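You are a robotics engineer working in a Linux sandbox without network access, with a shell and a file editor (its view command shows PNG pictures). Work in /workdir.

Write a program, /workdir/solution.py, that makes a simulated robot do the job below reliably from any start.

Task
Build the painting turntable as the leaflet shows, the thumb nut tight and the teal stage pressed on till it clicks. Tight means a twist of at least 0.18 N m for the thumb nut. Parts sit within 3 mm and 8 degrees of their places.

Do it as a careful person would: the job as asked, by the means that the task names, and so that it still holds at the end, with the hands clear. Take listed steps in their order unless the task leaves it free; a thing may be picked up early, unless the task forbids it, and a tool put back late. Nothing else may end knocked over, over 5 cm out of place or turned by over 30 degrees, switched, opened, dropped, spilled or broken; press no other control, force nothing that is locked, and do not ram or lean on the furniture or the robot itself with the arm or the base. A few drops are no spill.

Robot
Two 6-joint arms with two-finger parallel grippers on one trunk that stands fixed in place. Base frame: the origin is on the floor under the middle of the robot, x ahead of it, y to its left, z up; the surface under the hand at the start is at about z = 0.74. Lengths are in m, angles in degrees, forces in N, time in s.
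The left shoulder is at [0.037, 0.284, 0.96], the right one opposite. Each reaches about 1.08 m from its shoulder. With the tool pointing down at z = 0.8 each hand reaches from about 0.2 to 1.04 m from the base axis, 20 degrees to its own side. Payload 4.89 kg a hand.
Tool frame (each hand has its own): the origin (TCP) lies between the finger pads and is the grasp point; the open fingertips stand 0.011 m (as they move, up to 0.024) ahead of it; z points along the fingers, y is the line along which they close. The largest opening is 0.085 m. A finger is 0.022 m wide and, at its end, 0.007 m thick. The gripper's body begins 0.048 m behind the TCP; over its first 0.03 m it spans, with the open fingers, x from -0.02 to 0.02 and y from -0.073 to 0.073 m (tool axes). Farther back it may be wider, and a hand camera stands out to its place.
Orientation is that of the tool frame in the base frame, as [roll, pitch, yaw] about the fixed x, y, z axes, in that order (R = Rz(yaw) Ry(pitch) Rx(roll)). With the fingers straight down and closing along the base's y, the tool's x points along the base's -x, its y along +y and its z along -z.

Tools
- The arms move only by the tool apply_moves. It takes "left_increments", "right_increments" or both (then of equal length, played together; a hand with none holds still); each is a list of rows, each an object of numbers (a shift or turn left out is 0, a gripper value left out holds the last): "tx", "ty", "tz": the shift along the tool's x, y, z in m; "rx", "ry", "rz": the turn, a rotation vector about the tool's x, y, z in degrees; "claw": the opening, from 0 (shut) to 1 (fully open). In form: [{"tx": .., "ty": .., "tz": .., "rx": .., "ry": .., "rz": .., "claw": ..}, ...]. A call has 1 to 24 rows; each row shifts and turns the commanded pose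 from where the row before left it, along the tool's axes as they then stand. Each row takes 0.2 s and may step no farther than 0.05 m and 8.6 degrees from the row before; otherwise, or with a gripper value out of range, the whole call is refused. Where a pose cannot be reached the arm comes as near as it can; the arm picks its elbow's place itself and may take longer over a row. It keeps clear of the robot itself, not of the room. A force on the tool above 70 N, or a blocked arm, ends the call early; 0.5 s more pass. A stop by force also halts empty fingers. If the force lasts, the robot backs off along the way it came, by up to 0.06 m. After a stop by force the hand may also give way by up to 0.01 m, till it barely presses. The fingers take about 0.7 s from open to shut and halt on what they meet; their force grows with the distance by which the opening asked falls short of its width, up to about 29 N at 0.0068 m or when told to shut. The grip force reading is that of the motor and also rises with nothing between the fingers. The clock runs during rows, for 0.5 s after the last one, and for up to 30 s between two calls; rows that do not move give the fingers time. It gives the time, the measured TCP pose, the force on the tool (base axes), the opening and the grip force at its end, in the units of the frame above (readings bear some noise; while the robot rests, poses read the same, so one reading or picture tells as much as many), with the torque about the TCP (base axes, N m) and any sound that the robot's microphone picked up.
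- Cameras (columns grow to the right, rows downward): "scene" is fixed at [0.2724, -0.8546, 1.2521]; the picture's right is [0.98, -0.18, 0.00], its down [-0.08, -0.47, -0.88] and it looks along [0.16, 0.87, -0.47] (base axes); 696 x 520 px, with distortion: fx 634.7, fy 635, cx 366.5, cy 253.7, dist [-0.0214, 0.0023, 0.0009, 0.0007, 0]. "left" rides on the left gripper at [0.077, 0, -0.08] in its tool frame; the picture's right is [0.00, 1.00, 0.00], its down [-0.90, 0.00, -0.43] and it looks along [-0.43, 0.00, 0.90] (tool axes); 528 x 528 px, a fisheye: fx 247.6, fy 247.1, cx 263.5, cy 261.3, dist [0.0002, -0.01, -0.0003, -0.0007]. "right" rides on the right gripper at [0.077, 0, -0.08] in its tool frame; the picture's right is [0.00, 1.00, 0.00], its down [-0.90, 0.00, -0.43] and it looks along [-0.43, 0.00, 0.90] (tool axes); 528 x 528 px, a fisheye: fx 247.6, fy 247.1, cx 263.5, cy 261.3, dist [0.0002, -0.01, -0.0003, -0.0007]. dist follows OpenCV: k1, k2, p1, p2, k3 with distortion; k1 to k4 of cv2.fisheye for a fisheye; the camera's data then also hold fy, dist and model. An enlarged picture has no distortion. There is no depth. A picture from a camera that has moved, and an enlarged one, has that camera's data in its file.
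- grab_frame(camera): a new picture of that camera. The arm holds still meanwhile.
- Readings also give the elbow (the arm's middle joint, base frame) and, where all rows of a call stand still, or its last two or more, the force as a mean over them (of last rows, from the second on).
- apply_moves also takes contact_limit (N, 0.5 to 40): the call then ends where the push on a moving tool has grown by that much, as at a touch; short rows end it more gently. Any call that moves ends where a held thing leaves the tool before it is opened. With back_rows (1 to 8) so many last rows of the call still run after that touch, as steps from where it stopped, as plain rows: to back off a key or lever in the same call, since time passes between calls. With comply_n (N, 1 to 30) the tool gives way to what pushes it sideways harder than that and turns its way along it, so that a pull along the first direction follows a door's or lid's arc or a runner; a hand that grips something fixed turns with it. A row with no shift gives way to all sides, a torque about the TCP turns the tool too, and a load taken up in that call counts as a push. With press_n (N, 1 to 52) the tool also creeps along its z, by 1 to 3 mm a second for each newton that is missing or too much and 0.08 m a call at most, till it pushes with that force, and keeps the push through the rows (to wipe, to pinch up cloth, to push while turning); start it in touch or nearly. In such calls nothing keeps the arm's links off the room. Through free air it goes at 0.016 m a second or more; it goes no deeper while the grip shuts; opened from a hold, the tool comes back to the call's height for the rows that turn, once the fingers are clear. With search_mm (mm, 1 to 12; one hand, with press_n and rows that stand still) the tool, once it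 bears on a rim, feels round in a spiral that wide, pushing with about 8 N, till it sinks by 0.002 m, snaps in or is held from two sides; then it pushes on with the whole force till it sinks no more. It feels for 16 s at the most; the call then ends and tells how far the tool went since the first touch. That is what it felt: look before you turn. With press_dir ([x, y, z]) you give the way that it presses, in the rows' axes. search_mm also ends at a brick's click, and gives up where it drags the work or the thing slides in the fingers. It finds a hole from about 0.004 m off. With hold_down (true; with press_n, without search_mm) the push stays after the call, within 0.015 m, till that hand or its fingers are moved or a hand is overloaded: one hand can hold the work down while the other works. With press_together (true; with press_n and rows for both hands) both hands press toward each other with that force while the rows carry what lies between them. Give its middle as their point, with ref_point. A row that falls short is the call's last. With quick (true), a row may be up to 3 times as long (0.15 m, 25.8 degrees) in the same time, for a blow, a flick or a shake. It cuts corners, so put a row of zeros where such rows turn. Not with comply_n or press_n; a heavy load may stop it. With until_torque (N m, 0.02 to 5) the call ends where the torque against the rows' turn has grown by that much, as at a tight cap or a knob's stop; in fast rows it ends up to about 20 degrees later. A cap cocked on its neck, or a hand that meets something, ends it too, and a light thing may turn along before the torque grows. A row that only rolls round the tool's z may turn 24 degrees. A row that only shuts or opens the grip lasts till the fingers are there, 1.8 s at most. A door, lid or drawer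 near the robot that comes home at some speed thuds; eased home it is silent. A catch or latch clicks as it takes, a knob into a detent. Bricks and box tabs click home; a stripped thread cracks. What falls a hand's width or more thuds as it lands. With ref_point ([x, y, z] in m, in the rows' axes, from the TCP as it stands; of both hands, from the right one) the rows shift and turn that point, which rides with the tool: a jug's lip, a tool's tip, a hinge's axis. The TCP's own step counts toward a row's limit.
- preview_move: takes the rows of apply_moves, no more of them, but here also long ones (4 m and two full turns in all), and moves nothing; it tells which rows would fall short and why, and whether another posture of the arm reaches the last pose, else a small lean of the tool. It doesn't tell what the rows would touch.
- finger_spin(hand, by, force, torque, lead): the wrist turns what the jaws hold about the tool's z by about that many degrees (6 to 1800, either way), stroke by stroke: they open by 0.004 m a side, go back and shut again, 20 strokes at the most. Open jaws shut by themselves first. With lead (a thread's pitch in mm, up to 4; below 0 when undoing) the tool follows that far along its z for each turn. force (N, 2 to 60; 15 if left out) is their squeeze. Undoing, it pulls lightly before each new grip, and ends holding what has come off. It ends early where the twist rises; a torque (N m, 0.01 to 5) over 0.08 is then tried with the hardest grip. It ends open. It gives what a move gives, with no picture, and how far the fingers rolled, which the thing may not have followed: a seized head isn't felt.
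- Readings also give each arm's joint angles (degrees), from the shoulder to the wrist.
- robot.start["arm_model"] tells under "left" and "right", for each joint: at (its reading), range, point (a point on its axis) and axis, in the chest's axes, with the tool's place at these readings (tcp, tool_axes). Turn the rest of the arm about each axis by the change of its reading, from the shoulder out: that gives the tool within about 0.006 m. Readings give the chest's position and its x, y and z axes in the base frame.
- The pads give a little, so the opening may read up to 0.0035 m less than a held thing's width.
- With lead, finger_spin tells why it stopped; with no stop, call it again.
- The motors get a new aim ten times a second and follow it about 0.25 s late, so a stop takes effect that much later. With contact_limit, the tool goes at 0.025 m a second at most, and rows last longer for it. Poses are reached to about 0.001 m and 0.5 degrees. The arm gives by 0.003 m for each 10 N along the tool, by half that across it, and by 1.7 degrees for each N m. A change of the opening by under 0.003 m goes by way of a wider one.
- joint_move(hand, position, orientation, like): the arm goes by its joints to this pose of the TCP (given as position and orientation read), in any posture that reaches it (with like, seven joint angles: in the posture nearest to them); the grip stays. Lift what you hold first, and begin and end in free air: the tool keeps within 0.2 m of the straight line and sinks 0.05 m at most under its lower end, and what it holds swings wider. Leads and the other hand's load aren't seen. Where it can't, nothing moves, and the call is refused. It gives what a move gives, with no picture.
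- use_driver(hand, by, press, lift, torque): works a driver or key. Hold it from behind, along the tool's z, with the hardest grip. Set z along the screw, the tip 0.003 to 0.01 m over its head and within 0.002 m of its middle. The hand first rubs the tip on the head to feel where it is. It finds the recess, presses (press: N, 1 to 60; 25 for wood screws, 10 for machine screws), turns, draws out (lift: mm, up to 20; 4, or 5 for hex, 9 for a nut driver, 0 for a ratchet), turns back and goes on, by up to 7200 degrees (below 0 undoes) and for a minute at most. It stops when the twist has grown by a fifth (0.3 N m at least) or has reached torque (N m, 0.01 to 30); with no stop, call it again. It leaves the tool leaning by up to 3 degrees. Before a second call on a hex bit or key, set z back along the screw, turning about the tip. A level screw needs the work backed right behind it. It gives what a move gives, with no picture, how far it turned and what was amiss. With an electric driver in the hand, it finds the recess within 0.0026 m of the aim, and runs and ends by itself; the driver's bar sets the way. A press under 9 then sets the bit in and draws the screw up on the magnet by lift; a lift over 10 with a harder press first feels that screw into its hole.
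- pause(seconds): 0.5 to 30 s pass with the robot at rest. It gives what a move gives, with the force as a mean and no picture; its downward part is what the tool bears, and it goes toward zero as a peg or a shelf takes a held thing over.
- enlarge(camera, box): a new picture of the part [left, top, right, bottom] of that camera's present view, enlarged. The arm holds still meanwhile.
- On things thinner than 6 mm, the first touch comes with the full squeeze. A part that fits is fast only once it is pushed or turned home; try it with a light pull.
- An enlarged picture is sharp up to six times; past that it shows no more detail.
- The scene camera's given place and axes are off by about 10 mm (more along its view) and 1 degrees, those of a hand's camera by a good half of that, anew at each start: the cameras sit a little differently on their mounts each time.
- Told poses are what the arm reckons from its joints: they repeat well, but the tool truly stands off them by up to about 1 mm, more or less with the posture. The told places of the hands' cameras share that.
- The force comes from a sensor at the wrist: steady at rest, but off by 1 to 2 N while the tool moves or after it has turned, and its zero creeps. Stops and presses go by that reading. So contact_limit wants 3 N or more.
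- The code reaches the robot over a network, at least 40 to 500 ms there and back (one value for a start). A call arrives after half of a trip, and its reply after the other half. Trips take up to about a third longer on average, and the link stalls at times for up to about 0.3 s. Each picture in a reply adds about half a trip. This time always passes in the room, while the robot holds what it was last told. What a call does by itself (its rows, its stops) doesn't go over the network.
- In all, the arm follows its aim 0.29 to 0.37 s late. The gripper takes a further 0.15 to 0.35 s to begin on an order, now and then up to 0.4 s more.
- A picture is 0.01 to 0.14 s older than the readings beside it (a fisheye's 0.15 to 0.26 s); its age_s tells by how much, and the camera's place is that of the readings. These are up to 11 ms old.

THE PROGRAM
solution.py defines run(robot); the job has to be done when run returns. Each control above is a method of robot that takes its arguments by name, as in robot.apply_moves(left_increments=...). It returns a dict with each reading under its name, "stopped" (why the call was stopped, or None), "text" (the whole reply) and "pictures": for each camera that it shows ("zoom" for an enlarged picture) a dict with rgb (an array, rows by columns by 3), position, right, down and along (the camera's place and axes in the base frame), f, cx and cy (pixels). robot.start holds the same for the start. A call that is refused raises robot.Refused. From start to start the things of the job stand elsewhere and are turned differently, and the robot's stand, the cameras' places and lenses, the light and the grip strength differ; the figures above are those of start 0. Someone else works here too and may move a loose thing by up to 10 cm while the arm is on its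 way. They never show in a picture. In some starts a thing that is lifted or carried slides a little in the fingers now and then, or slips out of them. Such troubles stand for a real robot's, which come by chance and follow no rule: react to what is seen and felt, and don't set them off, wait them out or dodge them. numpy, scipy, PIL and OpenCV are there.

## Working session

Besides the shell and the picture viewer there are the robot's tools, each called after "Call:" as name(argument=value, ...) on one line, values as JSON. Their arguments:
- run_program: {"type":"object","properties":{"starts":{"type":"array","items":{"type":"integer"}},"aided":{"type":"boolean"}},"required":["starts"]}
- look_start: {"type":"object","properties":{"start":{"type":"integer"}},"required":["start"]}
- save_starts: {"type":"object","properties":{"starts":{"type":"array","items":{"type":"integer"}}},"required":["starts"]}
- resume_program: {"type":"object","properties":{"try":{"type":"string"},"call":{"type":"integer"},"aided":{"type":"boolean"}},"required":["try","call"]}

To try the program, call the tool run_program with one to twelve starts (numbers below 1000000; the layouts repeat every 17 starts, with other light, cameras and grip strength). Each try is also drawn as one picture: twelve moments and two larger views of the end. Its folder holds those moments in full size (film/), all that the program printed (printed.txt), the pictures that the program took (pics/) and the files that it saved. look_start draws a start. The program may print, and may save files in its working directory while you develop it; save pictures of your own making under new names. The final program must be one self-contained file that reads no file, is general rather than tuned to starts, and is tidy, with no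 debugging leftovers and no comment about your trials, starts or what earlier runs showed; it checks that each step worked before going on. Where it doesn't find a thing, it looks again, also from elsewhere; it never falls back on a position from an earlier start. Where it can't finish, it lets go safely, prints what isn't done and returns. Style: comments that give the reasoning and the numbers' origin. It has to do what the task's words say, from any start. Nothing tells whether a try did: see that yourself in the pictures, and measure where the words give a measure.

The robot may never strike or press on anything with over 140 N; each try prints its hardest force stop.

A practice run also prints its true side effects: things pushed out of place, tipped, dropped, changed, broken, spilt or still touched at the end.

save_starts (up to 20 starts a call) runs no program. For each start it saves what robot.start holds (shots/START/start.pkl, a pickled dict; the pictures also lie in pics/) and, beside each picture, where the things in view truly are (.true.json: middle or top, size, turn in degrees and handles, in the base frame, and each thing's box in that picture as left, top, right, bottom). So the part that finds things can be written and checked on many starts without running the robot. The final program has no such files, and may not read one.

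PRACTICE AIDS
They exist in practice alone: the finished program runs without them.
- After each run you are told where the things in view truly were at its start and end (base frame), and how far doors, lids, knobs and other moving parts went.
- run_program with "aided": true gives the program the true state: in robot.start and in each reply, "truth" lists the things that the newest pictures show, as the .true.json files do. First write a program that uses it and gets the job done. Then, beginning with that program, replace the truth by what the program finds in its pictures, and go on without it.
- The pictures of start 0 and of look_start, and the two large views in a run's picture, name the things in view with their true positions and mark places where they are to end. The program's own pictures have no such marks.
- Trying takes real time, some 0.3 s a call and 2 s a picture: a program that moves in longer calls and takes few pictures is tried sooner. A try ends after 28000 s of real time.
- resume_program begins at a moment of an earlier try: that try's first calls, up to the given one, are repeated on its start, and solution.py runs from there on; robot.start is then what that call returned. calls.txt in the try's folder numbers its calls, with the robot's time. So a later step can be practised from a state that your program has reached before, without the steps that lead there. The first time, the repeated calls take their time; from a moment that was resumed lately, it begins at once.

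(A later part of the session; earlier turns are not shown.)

Call:
run_program(starts=[17,18,19,20,21,22,24,25,28,30,32,33], aided=true)

```text
start 17: the program ran to its end; ended at 878 s after 473 calls; force stops 0; side effects: none; picture: runs/015_start17/film.png
truly, at the start (base frame, m): turntable base middle [0.451, -0.026, 0.774], turned 93.0 degrees; ball cage middle [0.374, 0.253, 0.752], turned -158.0 degrees; steel ball middle [0.568, 0.057, 0.749], turned -69.0 degrees; steel ball middle [0.496, 0.098, 0.749], turned -23.0 degrees; steel ball middle [0.684, 0.285, 0.749], turned -135.0 degrees; steel ball middle [0.614, 0.336, 0.749], turned -114.0 degrees; steel ball middle [0.443, 0.096, 0.749], turned 110.0 degrees; steel ball middle [0.571, -0.115, 0.749], turned 145.0 degrees; turntable platter middle [0.524, -0.305, 0.752], turned -90.0 degrees; spindle collar middle [0.369, -0.133, 0.744], turned -17.0 degrees; thumb nut middle [0.312, -0.115, 0.746], turned -107.0 degrees; painting stage middle [0.29, -0.381, 0.764], turned 73.0 degrees; red hose plug middle [0.722, 0.41, 0.785], turned -90.0 degrees; turntable leaflet middle [0.774, -0.072, 0.873], turned -87.0 degrees; blue hose plug middle [0.722, 0.465, 0.785], turned -90.0 degrees; platter pan middle [0.469, -0.315, 0.745], turned -90.0 degrees
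truly, at the end (base frame, m): turntable base middle [0.45, -0.025, 0.774], turned 93.0 degrees; ball cage middle [0.45, -0.025, 0.762], turned -159.0 degrees; steel ball middle [0.497, -0.007, 0.763], turned -70.0 degrees; steel ball middle [0.457, 0.024, 0.763], turned 119.0 degrees; steel ball middle [0.443, -0.075, 0.763], turned -85.0 degrees; steel ball middle [0.489, -0.057, 0.763], turned -123.0 degrees; steel ball middle [0.41, 0.006, 0.763], turned -168.0 degrees; steel ball middle [0.404, -0.043, 0.763], turned 145.0 degrees; turntable platter middle [0.451, -0.025, 0.781], turned -179.0 degrees; spindle collar middle [0.45, -0.026, 0.795], turned -20.0 degrees; thumb nut middle [0.45, -0.025, 0.806], turned 131.0 degrees; painting stage middle [0.451, -0.025, 0.802], turned 73.0 degrees; red air hose middle [0.591, 0.5, 0.751]; blue air hose middle [0.626, 0.505, 0.755]; yellow air hose middle [0.614, 0.675, 0.754]; platter pan middle [0.469, -0.315, 0.745], turned -90.0 degrees
[151] ball: the cage is not seen on the base
[242] platter: stopped in row 8 (right hand): the held thing left the tool; the commanded pose is now the measured one
[472] The turntable is built.
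real 1387 sim 878 pics 114

start 18: the program ran to its end; ended at 804 s after 433 calls; force stops 0; side effects: none; picture: runs/015_start18/film.png
truly, at the start (base frame, m): turntable base middle [0.538, -0.037, 0.774], turned 180.0 degrees; ball cage middle [0.453, 0.273, 0.752], turned -146.0 degrees; steel ball middle [0.592, 0.328, 0.753], turned -45.0 degrees; steel ball middle [0.343, 0.065, 0.749], turned -42.0 degrees; steel ball middle [0.344, -0.018, 0.749], turned -18.0 degrees; steel ball middle [0.442, 0.076, 0.749], turned -97.0 degrees; steel ball middle [0.592, 0.307, 0.753], turned 91.0 degrees; steel ball middle [0.355, -0.071, 0.749], turned -158.0 degrees; turntable platter middle [0.574, -0.305, 0.752], turned -90.0 degrees; spindle collar middle [0.342, -0.143, 0.744], turned 45.0 degrees; thumb nut middle [0.561, -0.509, 0.746], turned -113.0 degrees; painting stage middle [0.413, -0.312, 0.768], turned 87.0 degrees; red hose plug middle [0.772, 0.41, 0.785], turned -90.0 degrees; bearing pan middle [0.515, 0.236, 0.745], turned -90.0 degrees; platter pan middle [0.519, -0.315, 0.745], turned -90.0 degrees; blue hose plug middle [0.772, 0.465, 0.785], turned -90.0 degrees
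truly, at the end (base frame, m): turntable base middle [0.537, -0.038, 0.774], turned 180.0 degrees; ball cage middle [0.538, -0.038, 0.762], turned -146.0 degrees; steel ball middle [0.541, -0.088, 0.763], turned -111.0 degrees; steel ball middle [0.492, -0.016, 0.763], turned -42.0 degrees; steel ball middle [0.534, 0.012, 0.763], turned -74.0 degrees; steel ball middle [0.582, -0.059, 0.763], turned -97.0 degrees; steel ball middle [0.496, -0.066, 0.763], turned 146.0 degrees; steel ball middle [0.579, -0.01, 0.763], turned -154.0 degrees; turntable platter middle [0.537, -0.038, 0.781], turned 177.0 degrees; spindle collar middle [0.537, -0.037, 0.795], turned 45.0 degrees; thumb nut middle [0.537, -0.038, 0.806], turned 52.0 degrees; painting stage middle [0.537, -0.038, 0.802], turned 87.0 degrees; red air hose middle [0.641, 0.5, 0.751]; blue air hose middle [0.676, 0.505, 0.755]; platter pan middle [0.519, -0.315, 0.745], turned -90.0 degrees; yellow air hose middle [0.664, 0.675, 0.754]
[432] The turntable is built.
real 1331 sim 804 pics 106

start 19: the program ran to its end; ended at 934 s after 515 calls; force stops 0; side effects: none; picture: runs/015_start19/film.png
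truly, at the start (base frame, m): turntable base middle [0.463, -0.07, 0.774], turned -90.0 degrees; ball cage middle [0.355, 0.268, 0.752], turned 72.0 degrees; steel ball middle [0.631, 0.326, 0.749], turned -47.0 degrees; steel ball middle [0.244, 0.04, 0.749], turned 106.0 degrees; steel ball middle [0.456, 0.373, 0.749], turned -110.0 degrees; steel ball middle [0.284, 0.028, 0.749], turned -156.0 degrees; steel ball middle [0.536, 0.077, 0.749], turned -110.0 degrees; steel ball middle [0.41, 0.079, 0.749], turned -77.0 degrees; turntable platter middle [0.474, -0.305, 0.752], turned -90.0 degrees; spindle collar middle [0.332, -0.155, 0.744], turned 160.0 degrees; thumb nut middle [0.27, -0.043, 0.746], turned -38.0 degrees; painting stage middle [0.303, -0.49, 0.764], turned 37.0 degrees; turntable leaflet middle [0.701, -0.111, 0.873], turned -88.0 degrees; red hose plug middle [0.672, 0.41, 0.785], turned -90.0 degrees; platter pan middle [0.419, -0.315, 0.745], turned -90.0 degrees; bearing pan middle [0.404, 0.235, 0.745], turned -90.0 degrees
truly, at the end (base frame, m): turntable base middle [0.462, -0.071, 0.774], turned -90.0 degrees; ball cage middle [0.462, -0.071, 0.762], turned 72.0 degrees; steel ball middle [0.414, -0.081, 0.763], turned -47.0 degrees; steel ball middle [0.495, -0.108, 0.763], turned 88.0 degrees; steel ball middle [0.447, -0.119, 0.763], turned 21.0 degrees; steel ball middle [0.478, -0.023, 0.763], turned -115.0 degrees; steel ball middle [0.429, -0.034, 0.763], turned -89.0 degrees; steel ball middle [0.511, -0.061, 0.763], turned -137.0 degrees; turntable platter middle [0.463, -0.071, 0.781], turned 180.0 degrees; spindle collar middle [0.462, -0.07, 0.795], turned -130.0 degrees; thumb nut middle [0.462, -0.071, 0.806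], turned 178.0 degrees; painting stage middle [0.463, -0.071, 0.802], turned 36.0 degrees; red air hose middle [0.541, 0.5, 0.751]; blue air hose middle [0.576, 0.505, 0.755]; yellow air hose middle [0.564, 0.675, 0.754]; blue hose plug middle [0.672, 0.545, 0.785], turned -90.0 degrees
[178] ball: it does not go into its pocket
[237] ball: the hand met something on its way
[342] thumb nut: stopped in row 8 (right hand): the held thing left the tool; the commanded pose is now the measured one
[514] The turntable is built.
real 1458 sim 934 pics 136

start 20: the program ran to its end; ended at 754 s after 430 calls; force stops 0; side effects: none; picture: runs/015_start20/film.png
truly, at the start (base frame, m): turntable base middle [0.588, 0.004, 0.774], turned -96.0 degrees; ball cage middle [0.539, 0.306, 0.752], turned -1.0 degrees; steel ball middle [0.762, 0.4, 0.749], turned -103.0 degrees; steel ball middle [0.669, 0.201, 0.753], turned -101.0 degrees; steel ball middle [0.723, 0.268, 0.749], turned -59.0 degrees; steel ball middle [0.455, 0.173, 0.753], turned 72.0 degrees; steel ball middle [0.696, -0.004, 0.749], turned -88.0 degrees; steel ball middle [0.6, 0.424, 0.749], turned 143.0 degrees; turntable platter middle [0.617, -0.317, 0.752], turned 175.0 degrees; spindle collar middle [0.626, -0.185, 0.748], turned 81.0 degrees; thumb nut middle [0.422, 0.101, 0.746], turned -173.0 degrees; painting stage middle [0.398, -0.161, 0.764], turned -91.0 degrees; platter pan middle [0.576, -0.285, 0.745], turned -90.0 degrees; bearing pan middle [0.554, 0.285, 0.745], turned -90.0 degrees; turntable leaflet middle [0.852, -0.027, 0.873], turned -95.0 degrees
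truly, at the end (base frame, m): turntable base middle [0.588, 0.004, 0.774], turned -97.0 degrees; ball cage middle [0.588, 0.003, 0.762], turned -1.0 degrees; steel ball middle [0.538, 0.004, 0.763], turned -103.0 degrees; steel ball middle [0.613, 0.046, 0.763], turned -42.0 degrees; steel ball middle [0.563, 0.047, 0.763], turned -96.0 degrees; steel ball middle [0.638, 0.002, 0.763], turned 162.0 degrees; steel ball middle [0.563, -0.04, 0.763], turned -19.0 degrees; steel ball middle [0.613, -0.04, 0.763], turned -159.0 degrees; turntable platter middle [0.588, 0.005, 0.781], turned 85.0 degrees; spindle collar middle [0.587, 0.004, 0.795], turned 1.0 degrees; thumb nut middle [0.588, 0.004, 0.806], turned 63.0 degrees; painting stage middle [0.588, 0.005, 0.802], turned -90.0 degrees; red air hose middle [0.691, 0.55, 0.751]; blue air hose middle [0.726, 0.555, 0.755]; bearing pan middle [0.554, 0.285, 0.745], turned -90.0 degrees; platter pan middle [0.576, -0.285, 0.745], turned -90.0 degrees
[429] The turntable is built.
real 1282 sim 754 pics 106

start 21: the program ran to its end; ended at 773 s after 470 calls; force stops 0; side effects: none; picture: runs/015_start21/film.png
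truly, at the start (base frame, m): turntable base middle [0.5, -0.043, 0.774], turned 121.0 degrees; ball cage middle [0.544, 0.217, 0.752], turned 105.0 degrees; steel ball middle [0.681, 0.27, 0.753], turned -133.0 degrees; steel ball middle [0.719, 0.185, 0.749], turned 92.0 degrees; steel ball middle [0.741, 0.285, 0.749], turned 172.0 degrees; steel ball middle [0.576, 0.334, 0.753], turned -157.0 degrees; steel ball middle [0.681, 0.204, 0.753], turned 126.0 degrees; steel ball middle [0.673, 0.346, 0.753], turned -122.0 degrees; turntable platter middle [0.619, -0.354, 0.752], turned 19.0 degrees; spindle collar middle [0.724, -0.006, 0.744], turned -101.0 degrees; thumb nut middle [0.391, -0.313, 0.746], turned 170.0 degrees; painting stage middle [0.403, -0.444, 0.764], turned 146.0 degrees; bearing pan middle [0.554, 0.235, 0.745], turned -90.0 degrees; red hose plug middle [0.821, 0.41, 0.785], turned -90.0 degrees; blue hose plug middle [0.821, 0.465, 0.785], turned -90.0 degrees; red air hose middle [0.691, 0.5, 0.751]
truly, at the end (base frame, m): turntable base middle [0.499, -0.043, 0.774], turned 121.0 degrees; ball cage middle [0.499, -0.043, 0.762], turned 105.0 degrees; steel ball middle [0.486, 0.005, 0.763], turned 148.0 degrees; steel ball middle [0.535, -0.008, 0.763], turned 107.0 degrees; steel ball middle [0.451, -0.029, 0.763], turned 172.0 degrees; steel ball middle [0.511, -0.091, 0.763], turned -124.0 degrees; steel ball middle [0.548, -0.056, 0.763], turned 126.0 degrees; steel ball middle [0.464, -0.078, 0.763], turned -107.0 degrees; turntable platter middle [0.499, -0.044, 0.781], turned -73.0 degrees; spindle collar middle [0.499, -0.044, 0.795], turned -51.0 degrees; thumb nut middle [0.499, -0.043, 0.806], turned 42.0 degrees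; painting stage middle [0.499, -0.044, 0.802], turned 145.0 degrees; red air hose middle [0.691, 0.5, 0.751]; platter pan middle [0.574, -0.33, 0.745], turned -91.0 degrees; blue air hose middle [0.725, 0.505, 0.755]; yellow air hose middle [0.713, 0.675, 0.754]
[270] thumb nut: it is no longer where it was seen
[469] The turntable is built.
real 1310 sim 773 pics 117

start 22: the program ran to its end; ended at 292 s after 183 calls; force stops 0; side effects: none; picture: runs/015_start22/film.png
truly, at the start (base frame, m): turntable base middle [0.506, -0.15, 0.774], turned 14.0 degrees; ball cage middle [0.427, 0.159, 0.752], turned 89.0 degrees; steel ball middle [0.53, 0.247, 0.753], turned -111.0 degrees; steel ball middle [0.375, 0.04, 0.753], turned 72.0 degrees; steel ball middle [0.301, -0.147, 0.749], turned 97.0 degrees; steel ball middle [0.64, 0.216, 0.749], turned -136.0 degrees; steel ball middle [0.464, -0.031, 0.749], turned -5.0 degrees; steel ball middle [0.357, -0.117, 0.749], turned -88.0 degrees; turntable platter middle [0.526, -0.454, 0.752], turned 113.0 degrees; spindle collar middle [0.382, -0.213, 0.744], turned 88.0 degrees; thumb nut middle [0.305, -0.359, 0.746], turned 97.0 degrees; painting stage middle [0.291, -0.447, 0.764], turned 97.0 degrees; bearing pan middle [0.454, 0.135, 0.745], turned -90.0 degrees; platter pan middle [0.469, -0.415, 0.745], turned -90.0 degrees; turntable leaflet middle [0.776, -0.192, 0.873], turned -102.0 degrees; red hose plug middle [0.722, 0.31, 0.785], turned -90.0 degrees
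truly, at the end (base frame, m): turntable base middle [0.506, -0.15, 0.774], turned 14.0 degrees; ball cage middle [0.427, 0.159, 0.752], turned 89.0 degrees; steel ball middle [0.53, 0.247, 0.753], turned -111.0 degrees; steel ball middle [0.375, 0.04, 0.753], turned 72.0 degrees; steel ball middle [0.301, -0.147, 0.749], turned 97.0 degrees; steel ball middle [0.64, 0.216, 0.749], turned -136.0 degrees; steel ball middle [0.464, -0.031, 0.749], turned -5.0 degrees; steel ball middle [0.357, -0.117, 0.749], turned -88.0 degrees; turntable platter middle [0.526, -0.454, 0.752], turned 113.0 degrees; spindle collar middle [0.382, -0.213, 0.744], turned 88.0 degrees; thumb nut middle [0.305, -0.359, 0.746], turned 97.0 degrees; painting stage middle [0.291, -0.447, 0.764], turned 97.0 degrees; platter pan middle [0.469, -0.415, 0.745], turned -90.0 degrees; yellow air hose middle [0.614, 0.575, 0.754]; red air hose middle [0.591, 0.4, 0.751]; blue air hose middle [0.626, 0.405, 0.755]
[38] calibration: the views of the base disagree
[52] calibration: the views of the base disagree
[94] calibration: none is to be seen
[124] calibration: the views of the base disagree
[138] calibration: the views of the base disagree
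[178] calibration: none is to be seen
[180] Stopped: the base could not be measured. Not done: find the parts; set the cage on the base; put six balls in the cage; set the platter on the balls; 
real 380 sim 292 pics 83

start 24: the program ran to its end; ended at 928 s after 456 calls; force stops 0; side effects: none; picture: runs/015_start24/film.png
truly, at the start (base frame, m): turntable base middle [0.486, -0.05, 0.774], turned 4.0 degrees; ball cage middle [0.394, 0.225, 0.752], turned -78.0 degrees; steel ball middle [0.553, 0.314, 0.753], turned 122.0 degrees; steel ball middle [0.336, 0.056, 0.749], turned -93.0 degrees; steel ball middle [0.562, 0.096, 0.749], turned -77.0 degrees; steel ball middle [0.528, 0.393, 0.749], turned -9.0 degrees; steel ball middle [0.474, 0.123, 0.753], turned -129.0 degrees; steel ball middle [0.61, 0.059, 0.749], turned -26.0 degrees; turntable platter middle [0.524, -0.305, 0.752], turned -90.0 degrees; spindle collar middle [0.297, -0.11, 0.744], turned -121.0 degrees; thumb nut middle [0.289, -0.188, 0.746], turned 80.0 degrees; painting stage middle [0.348, -0.302, 0.768], turned 15.0 degrees; red hose plug middle [0.722, 0.41, 0.785], turned -90.0 degrees; platter pan middle [0.469, -0.315, 0.745], turned -90.0 degrees; blue hose plug middle [0.722, 0.465, 0.785], turned -90.0 degrees; turntable leaflet middle [0.742, 0.009, 0.873], turned -89.0 degrees
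truly, at the end (base frame, m): turntable base middle [0.485, -0.051, 0.774], turned 3.0 degrees; ball cage middle [0.485, -0.051, 0.762], turned -78.0 degrees; steel ball middle [0.448, -0.085, 0.763], turned -156.0 degrees; steel ball middle [0.475, -0.002, 0.763], turned -141.0 degrees; steel ball middle [0.522, -0.017, 0.763], turned 24.0 degrees; steel ball middle [0.496, -0.1, 0.763], turned -117.0 degrees; steel ball middle [0.533, -0.067, 0.763], turned -39.0 degrees; steel ball middle [0.438, -0.036, 0.763], turned -26.0 degrees; turntable platter middle [0.485, -0.05, 0.781], turned 179.0 degrees; spindle collar middle [0.485, -0.051, 0.795], turned -122.0 degrees; thumb nut middle [0.485, -0.051, 0.806], turned -45.0 degrees; painting stage middle [0.485, -0.05, 0.802], turned 15.0 degrees; red air hose middle [0.591, 0.5, 0.751]; blue air hose middle [0.626, 0.505, 0.755]; yellow air hose middle [0.614, 0.675, 0.754]; platter pan middle [0.469, -0.315, 0.745], turned -90.0 degrees
[455] The turntable is built.
real 1569 sim 928 pics 105

start 25: the program ran to its end; ended at 968 s after 471 calls; force stops 0; side effects: none; picture: runs/015_start25/film.png
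truly, at the start (base frame, m): turntable base middle [0.329, -0.033, 0.774], turned 137.0 degrees; ball cage middle [0.355, 0.289, 0.752], turned -81.0 degrees; steel ball middle [0.481, 0.341, 0.753], turned 107.0 degrees; steel ball middle [0.622, 0.3, 0.749], turned 160.0 degrees; steel ball middle [0.467, 0.009, 0.749], turned 136.0 degrees; steel ball middle [0.421, 0.149, 0.753], turned -138.0 degrees; steel ball middle [0.509, 0.022, 0.749], turned -65.0 degrees; steel ball middle [0.237, 0.17, 0.749], turned -15.0 degrees; turntable platter middle [0.442, -0.276, 0.752], turned -178.0 degrees; spindle collar middle [0.28, -0.168, 0.744], turned 101.0 degrees; thumb nut middle [0.245, -0.43, 0.746], turned -89.0 degrees; painting stage middle [0.349, -0.478, 0.764], turned -128.0 degrees; turntable leaflet middle [0.723, 0.026, 0.873], turned -77.0 degrees; bearing pan middle [0.405, 0.235, 0.745], turned -90.0 degrees; platter pan middle [0.419, -0.315, 0.745], turned -90.0 degrees; red hose plug middle [0.672, 0.41, 0.785], turned -90.0 degrees
truly, at the end (base frame, m): turntable base middle [0.329, -0.035, 0.774], turned 137.0 degrees; ball cage middle [0.33, -0.034, 0.762], turned -81.0 degrees; steel ball middle [0.337, -0.084, 0.763], turned 146.0 degrees; steel ball middle [0.29, -0.066, 0.763], turned 168.0 degrees; steel ball middle [0.375, -0.053, 0.763], turned 135.0 degrees; steel ball middle [0.322, 0.016, 0.763], turned 170.0 degrees; steel ball middle [0.369, -0.003, 0.763], turned -56.0 degrees; steel ball middle [0.283, -0.017, 0.763], turned -15.0 degrees; turntable platter middle [0.329, -0.035, 0.781], turned 91.0 degrees; spindle collar middle [0.33, -0.034, 0.795], turned 148.0 degrees; thumb nut middle [0.329, -0.035, 0.806],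 turned 131.0 degrees; painting stage middle [0.328, -0.035, 0.803], turned -128.0 degrees; red air hose middle [0.541, 0.5, 0.751]; blue air hose middle [0.576, 0.505, 0.755]; yellow air hose middle [0.564, 0.675, 0.754]; blue hose plug middle [0.672, 0.545, 0.785], turned -90.0 degrees
[470] The turntable is built.
real 1523 sim 968 pics 110

start 28: the program ran to its end; ended at 1084 s after 553 calls; force stops 0; side effects: none; picture: runs/015_start28/film.png
truly, at the start (base frame, m): turntable base middle [0.737, -0.114, 0.774], turned 169.0 degrees; ball cage middle [0.626, 0.228, 0.752], turned -131.0 degrees; steel ball middle [0.665, 0.116, 0.753], turned -15.0 degrees; steel ball middle [0.764, 0.089, 0.753], turned 32.0 degrees; steel ball middle [0.756, 0.276, 0.753], turned 47.0 degrees; steel ball middle [0.932, 0.242, 0.749], turned 8.0 degrees; steel ball middle [0.735, 0.206, 0.753], turned -5.0 degrees; steel ball middle [0.648, 0.047, 0.749], turned 158.0 degrees; turntable platter middle [0.755, -0.322, 0.752], turned -167.0 degrees; spindle collar middle [0.536, -0.24, 0.744], turned 173.0 degrees; thumb nut middle [0.585, -0.072, 0.746], turned -83.0 degrees; painting stage middle [0.57, -0.169, 0.764], turned 76.0 degrees; bearing pan middle [0.704, 0.185, 0.745], turned -90.0 degrees; platter pan middle [0.719, -0.365, 0.745], turned -90.0 degrees; red air hose middle [0.841, 0.45, 0.751]
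truly, at the end (base frame, m): turntable base middle [0.736, -0.115, 0.774], turned 168.0 degrees; ball cage middle [0.736, -0.115, 0.762], turned -133.0 degrees; steel ball middle [0.77, -0.078, 0.763], turned -19.0 degrees; steel ball middle [0.702, -0.152, 0.763], turned -22.0 degrees; steel ball middle [0.687, -0.104, 0.763], turned 96.0 degrees; steel ball middle [0.721, -0.067, 0.763], turned -35.0 degrees; steel ball middle [0.751, -0.162, 0.763], turned -38.0 degrees; steel ball middle [0.784, -0.126, 0.763], turned -112.0 degrees; turntable platter middle [0.736, -0.115, 0.781], turned 103.0 degrees; spindle collar middle [0.736, -0.115, 0.795], turned 156.0 degrees; thumb nut middle [0.736, -0.115, 0.806], turned 144.0 degrees; painting stage middle [0.736, -0.115, 0.803], turned 76.0 degrees
[173] ball: it is no longer where it was seen
[552] The turntable is built.
real 1642 sim 1083 pics 150

start 30: the program ran to its end; ended at 765 s after 437 calls; force stops 0; side effects: none; picture: runs/015_start30/film.png
truly, at the start (base frame, m): turntable base middle [0.437, -0.209, 0.774], turned -87.0 degrees; ball cage middle [0.325, 0.051, 0.752], turned -82.0 degrees; steel ball middle [0.469, 0.004, 0.753], turned -138.0 degrees; steel ball middle [0.429, 0.051, 0.753], turned 45.0 degrees; steel ball middle [0.242, -0.14, 0.749], turned -136.0 degrees; steel ball middle [0.473, -0.07, 0.749], turned 129.0 degrees; steel ball middle [0.422, 0.194, 0.753], turned 13.0 degrees; steel ball middle [0.502, 0.185, 0.753], turned -67.0 degrees; turntable platter middle [0.472, -0.493, 0.752], turned 76.0 degrees; spindle collar middle [0.306, -0.112, 0.744], turned 0.0 degrees; thumb nut middle [0.432, -0.367, 0.75], turned -120.0 degrees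; painting stage middle [0.291, -0.527, 0.768], turned 25.0 degrees; red hose plug middle [0.671, 0.26, 0.785], turned -90.0 degrees; blue hose plug middle [0.671, 0.315, 0.785], turned -90.0 degrees; blue hose plug middle [0.671, 0.395, 0.785], turned -90.0 degrees; turntable leaflet middle [0.726, -0.22, 0.873], turned -100.0 degrees
truly, at the end (base frame, m): turntable base middle [0.437, -0.209, 0.774], turned -87.0 degrees; ball cage middle [0.437, -0.209, 0.762], turned -83.0 degrees; steel ball middle [0.476, -0.179, 0.763], turned -51.0 degrees; steel ball middle [0.39, -0.189, 0.763], turned 44.0 degrees; steel ball middle [0.43, -0.158, 0.763], turned 171.0 degrees; steel ball middle [0.483, -0.228, 0.763], turned 129.0 degrees; steel ball middle [0.443, -0.258, 0.763], turned 19.0 degrees; steel ball middle [0.396, -0.238, 0.763], turned 10.0 degrees; turntable platter middle [0.437, -0.209, 0.781], turned -15.0 degrees; spindle collar middle [0.436, -0.209, 0.795], turned -1.0 degrees; thumb nut middle [0.437, -0.209, 0.806], turned 22.0 degrees; painting stage middle [0.437, -0.209, 0.802], turned 26.0 degrees; platter pan middle [0.41, -0.464, 0.745], turned -94.0 degrees; yellow air hose middle [0.563, 0.525, 0.754]; yellow hose plug middle [0.671, 0.565, 0.785], turned -90.0 degrees; yellow hose plug middle [0.671, 0.485, 0.785], turned -90.0 degrees
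[266] thumb nut: stopped in row 8 (right hand): the held thing left the tool; the commanded pose is now the measured one
[436] The turntable is built.
real 1277 sim 764 pics 110

start 32: the program ran to its end; ended at 416 s after 275 calls; force stops 0; side effects: none; picture: runs/015_start32/film.png
truly, at the start (base frame, m): turntable base middle [0.396, 0.032, 0.774], turned 47.0 degrees; ball cage middle [0.315, 0.35, 0.752], turned -72.0 degrees; steel ball middle [0.554, 0.138, 0.749], turned 123.0 degrees; steel ball middle [0.424, 0.242, 0.753], turned -98.0 degrees; steel ball middle [0.536, -0.006, 0.749], turned -107.0 degrees; steel ball middle [0.461, 0.204, 0.753], turned -103.0 degrees; steel ball middle [0.425, 0.367, 0.753], turned -126.0 degrees; steel ball middle [0.261, 0.134, 0.749], turned 127.0 degrees; turntable platter middle [0.477, -0.288, 0.752], turned -17.0 degrees; spindle collar middle [0.403, -0.424, 0.744], turned 5.0 degrees; thumb nut middle [0.258, -0.082, 0.746], turned -97.0 degrees; painting stage middle [0.303, -0.253, 0.768], turned -33.0 degrees; turntable leaflet middle [0.718, -0.072, 0.873], turned -82.0 degrees; platter pan middle [0.419, -0.265, 0.745], turned -90.0 degrees; red hose plug middle [0.672, 0.46, 0.785], turned -90.0 degrees; bearing pan middle [0.389, 0.31, 0.745], turned -89.0 degrees
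truly, at the end (base frame, m): turntable base middle [0.396, 0.032, 0.774], turned 47.0 degrees; ball cage middle [0.315, 0.35, 0.752], turned -72.0 degrees; steel ball middle [0.554, 0.138, 0.749], turned 123.0 degrees; steel ball middle [0.424, 0.242, 0.753], turned -98.0 degrees; steel ball middle [0.536, -0.006, 0.749], turned -107.0 degrees; steel ball middle [0.461, 0.204, 0.753], turned -103.0 degrees; steel ball middle [0.425, 0.367, 0.753], turned -126.0 degrees; steel ball middle [0.261, 0.134, 0.749], turned 127.0 degrees; turntable platter middle [0.477, -0.288, 0.752], turned -17.0 degrees; spindle collar middle [0.403, -0.424, 0.744], turned 5.0 degrees; thumb nut middle [0.258, -0.082, 0.746], turned -97.0 degrees; painting stage middle [0.303, -0.253, 0.768], turned -33.0 degrees; red air hose middle [0.541, 0.55, 0.751]; blue air hose middle [0.576, 0.555, 0.755]; blue hose plug middle [0.672, 0.515, 0.785], turned -90.0 degrees; blue hose plug middle [0.672, 0.595, 0.785], turned -90.0 degrees
[25] calibration: the views of the base disagree
[39] calibration: the views of the base disagree
[79] calibration: none is to be seen
[107] calibration: the views of the base disagree
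[136] calibration: the views of the base disagree
[179] calibration: none is to be seen
[197] calibration: the views of the base disagree
[211] calibration: the views of the base disagree
[252] calibration: none is to be seen
[270] calibration: the views of the base disagree
[272] Stopped: the base could not be measured. Not done: find the parts; set the cage on the base; put six balls in the cage; set the platter on the balls; 
real 545 sim 416 pics 124

start 33: the program ran to its end; ended at 760 s after 453 calls; force stops 0; side effects: none; picture: runs/015_start33/film.png
truly, at the start (base frame, m): turntable base middle [0.333, -0.034, 0.774], turned -40.0 degrees; ball cage middle [0.326, 0.197, 0.752], turned 8.0 degrees; steel ball middle [0.632, 0.185, 0.749], turned 64.0 degrees; steel ball middle [0.556, -0.133, 0.749], turned 83.0 degrees; steel ball middle [0.563, 0.183, 0.749], turned 174.0 degrees; steel ball middle [0.47, 0.39, 0.749], turned -58.0 degrees; steel ball middle [0.484, 0.165, 0.753], turned 110.0 degrees; steel ball middle [0.346, 0.346, 0.753], turned 101.0 degrees; turntable platter middle [0.474, -0.305, 0.752], turned -90.0 degrees; spindle collar middle [0.26, -0.29, 0.744], turned 46.0 degrees; thumb nut middle [0.43, -0.41, 0.75], turned -87.0 degrees; painting stage middle [0.377, -0.494, 0.764], turned -8.0 degrees; platter pan middle [0.419, -0.315, 0.745], turned -90.0 degrees; turntable leaflet middle [0.703, -0.083, 0.873], turned -93.0 degrees; bearing pan middle [0.404, 0.235, 0.745], turned -90.0 degrees; red hose plug middle [0.671, 0.41, 0.785], turned -90.0 degrees
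truly, at the end (base frame, m): turntable base middle [0.333, -0.033, 0.774], turned -40.0 degrees; ball cage middle [0.333, -0.034, 0.762], turned 8.0 degrees; steel ball middle [0.283, -0.04, 0.763], turned 73.0 degrees; steel ball middle [0.302, 0.006, 0.763], turned 61.0 degrees; steel ball middle [0.352, 0.012, 0.763], turned -148.0 degrees; steel ball middle [0.363, -0.073, 0.763], turned -21.0 degrees; steel ball middle [0.383, -0.027, 0.763], turned 99.0 degrees; steel ball middle [0.314, -0.08, 0.763], turned -132.0 degrees; turntable platter middle [0.333, -0.033, 0.781], turned 178.0 degrees; spindle collar middle [0.333, -0.033, 0.795], turned 46.0 degrees; thumb nut middle [0.333, -0.033, 0.806], turned 90.0 degrees; painting stage middle [0.333, -0.033, 0.802], turned -10.0 degrees; red air hose middle [0.541, 0.5, 0.751]; blue air hose middle [0.575, 0.505, 0.755]; yellow air hose middle [0.563, 0.675, 0.754]; blue hose plug middle [0.671, 0.545, 0.785], turned -90.0 degrees
[133] ball: it does not go into its pocket
[452] The turntable is built.
real 1288 sim 760 pics 110
```

```bash
cd /workdir; ls; ls src dev; ls runs | tail -30; wc -l src/*.py
```

```text
__pycache__
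build.sh
dev
dump.py
ed.py
m1.png
m2.png
m3.png
mont.py
pics
runs
shots
solution.py
src
start0
dev:
a1.py
a2.py
collect.py
d2.py
data.py
lib0.py
ml.py
t_cal.py
t_close.py
t_crop.py
t_det.py
t_dim.py
t_fit.py
t_gl.py
t_plan.py

src:
a_head.py
b_view.py
c_find.py
d_arm.py
e_job.py
z_dev.py
010_start14
011_start18
011_start24
011_start26
011_start28
012_start25
013_start19
013_start20
013_start21
013_start22
013_start25
013_start27
013_start30
013_start32
013_start33
014_start14
014_start19
014_start28
015_start17
015_start18
015_start19
015_start20
015_start21
015_start22
015_start24
015_start25
015_start28
015_start30
015_start32
015_start33
   66 src/a_head.py
  238 src/b_view.py
  180 src/c_find.py
  184 src/d_arm.py
  548 src/e_job.py
   79 src/z_dev.py
 1295 total
```

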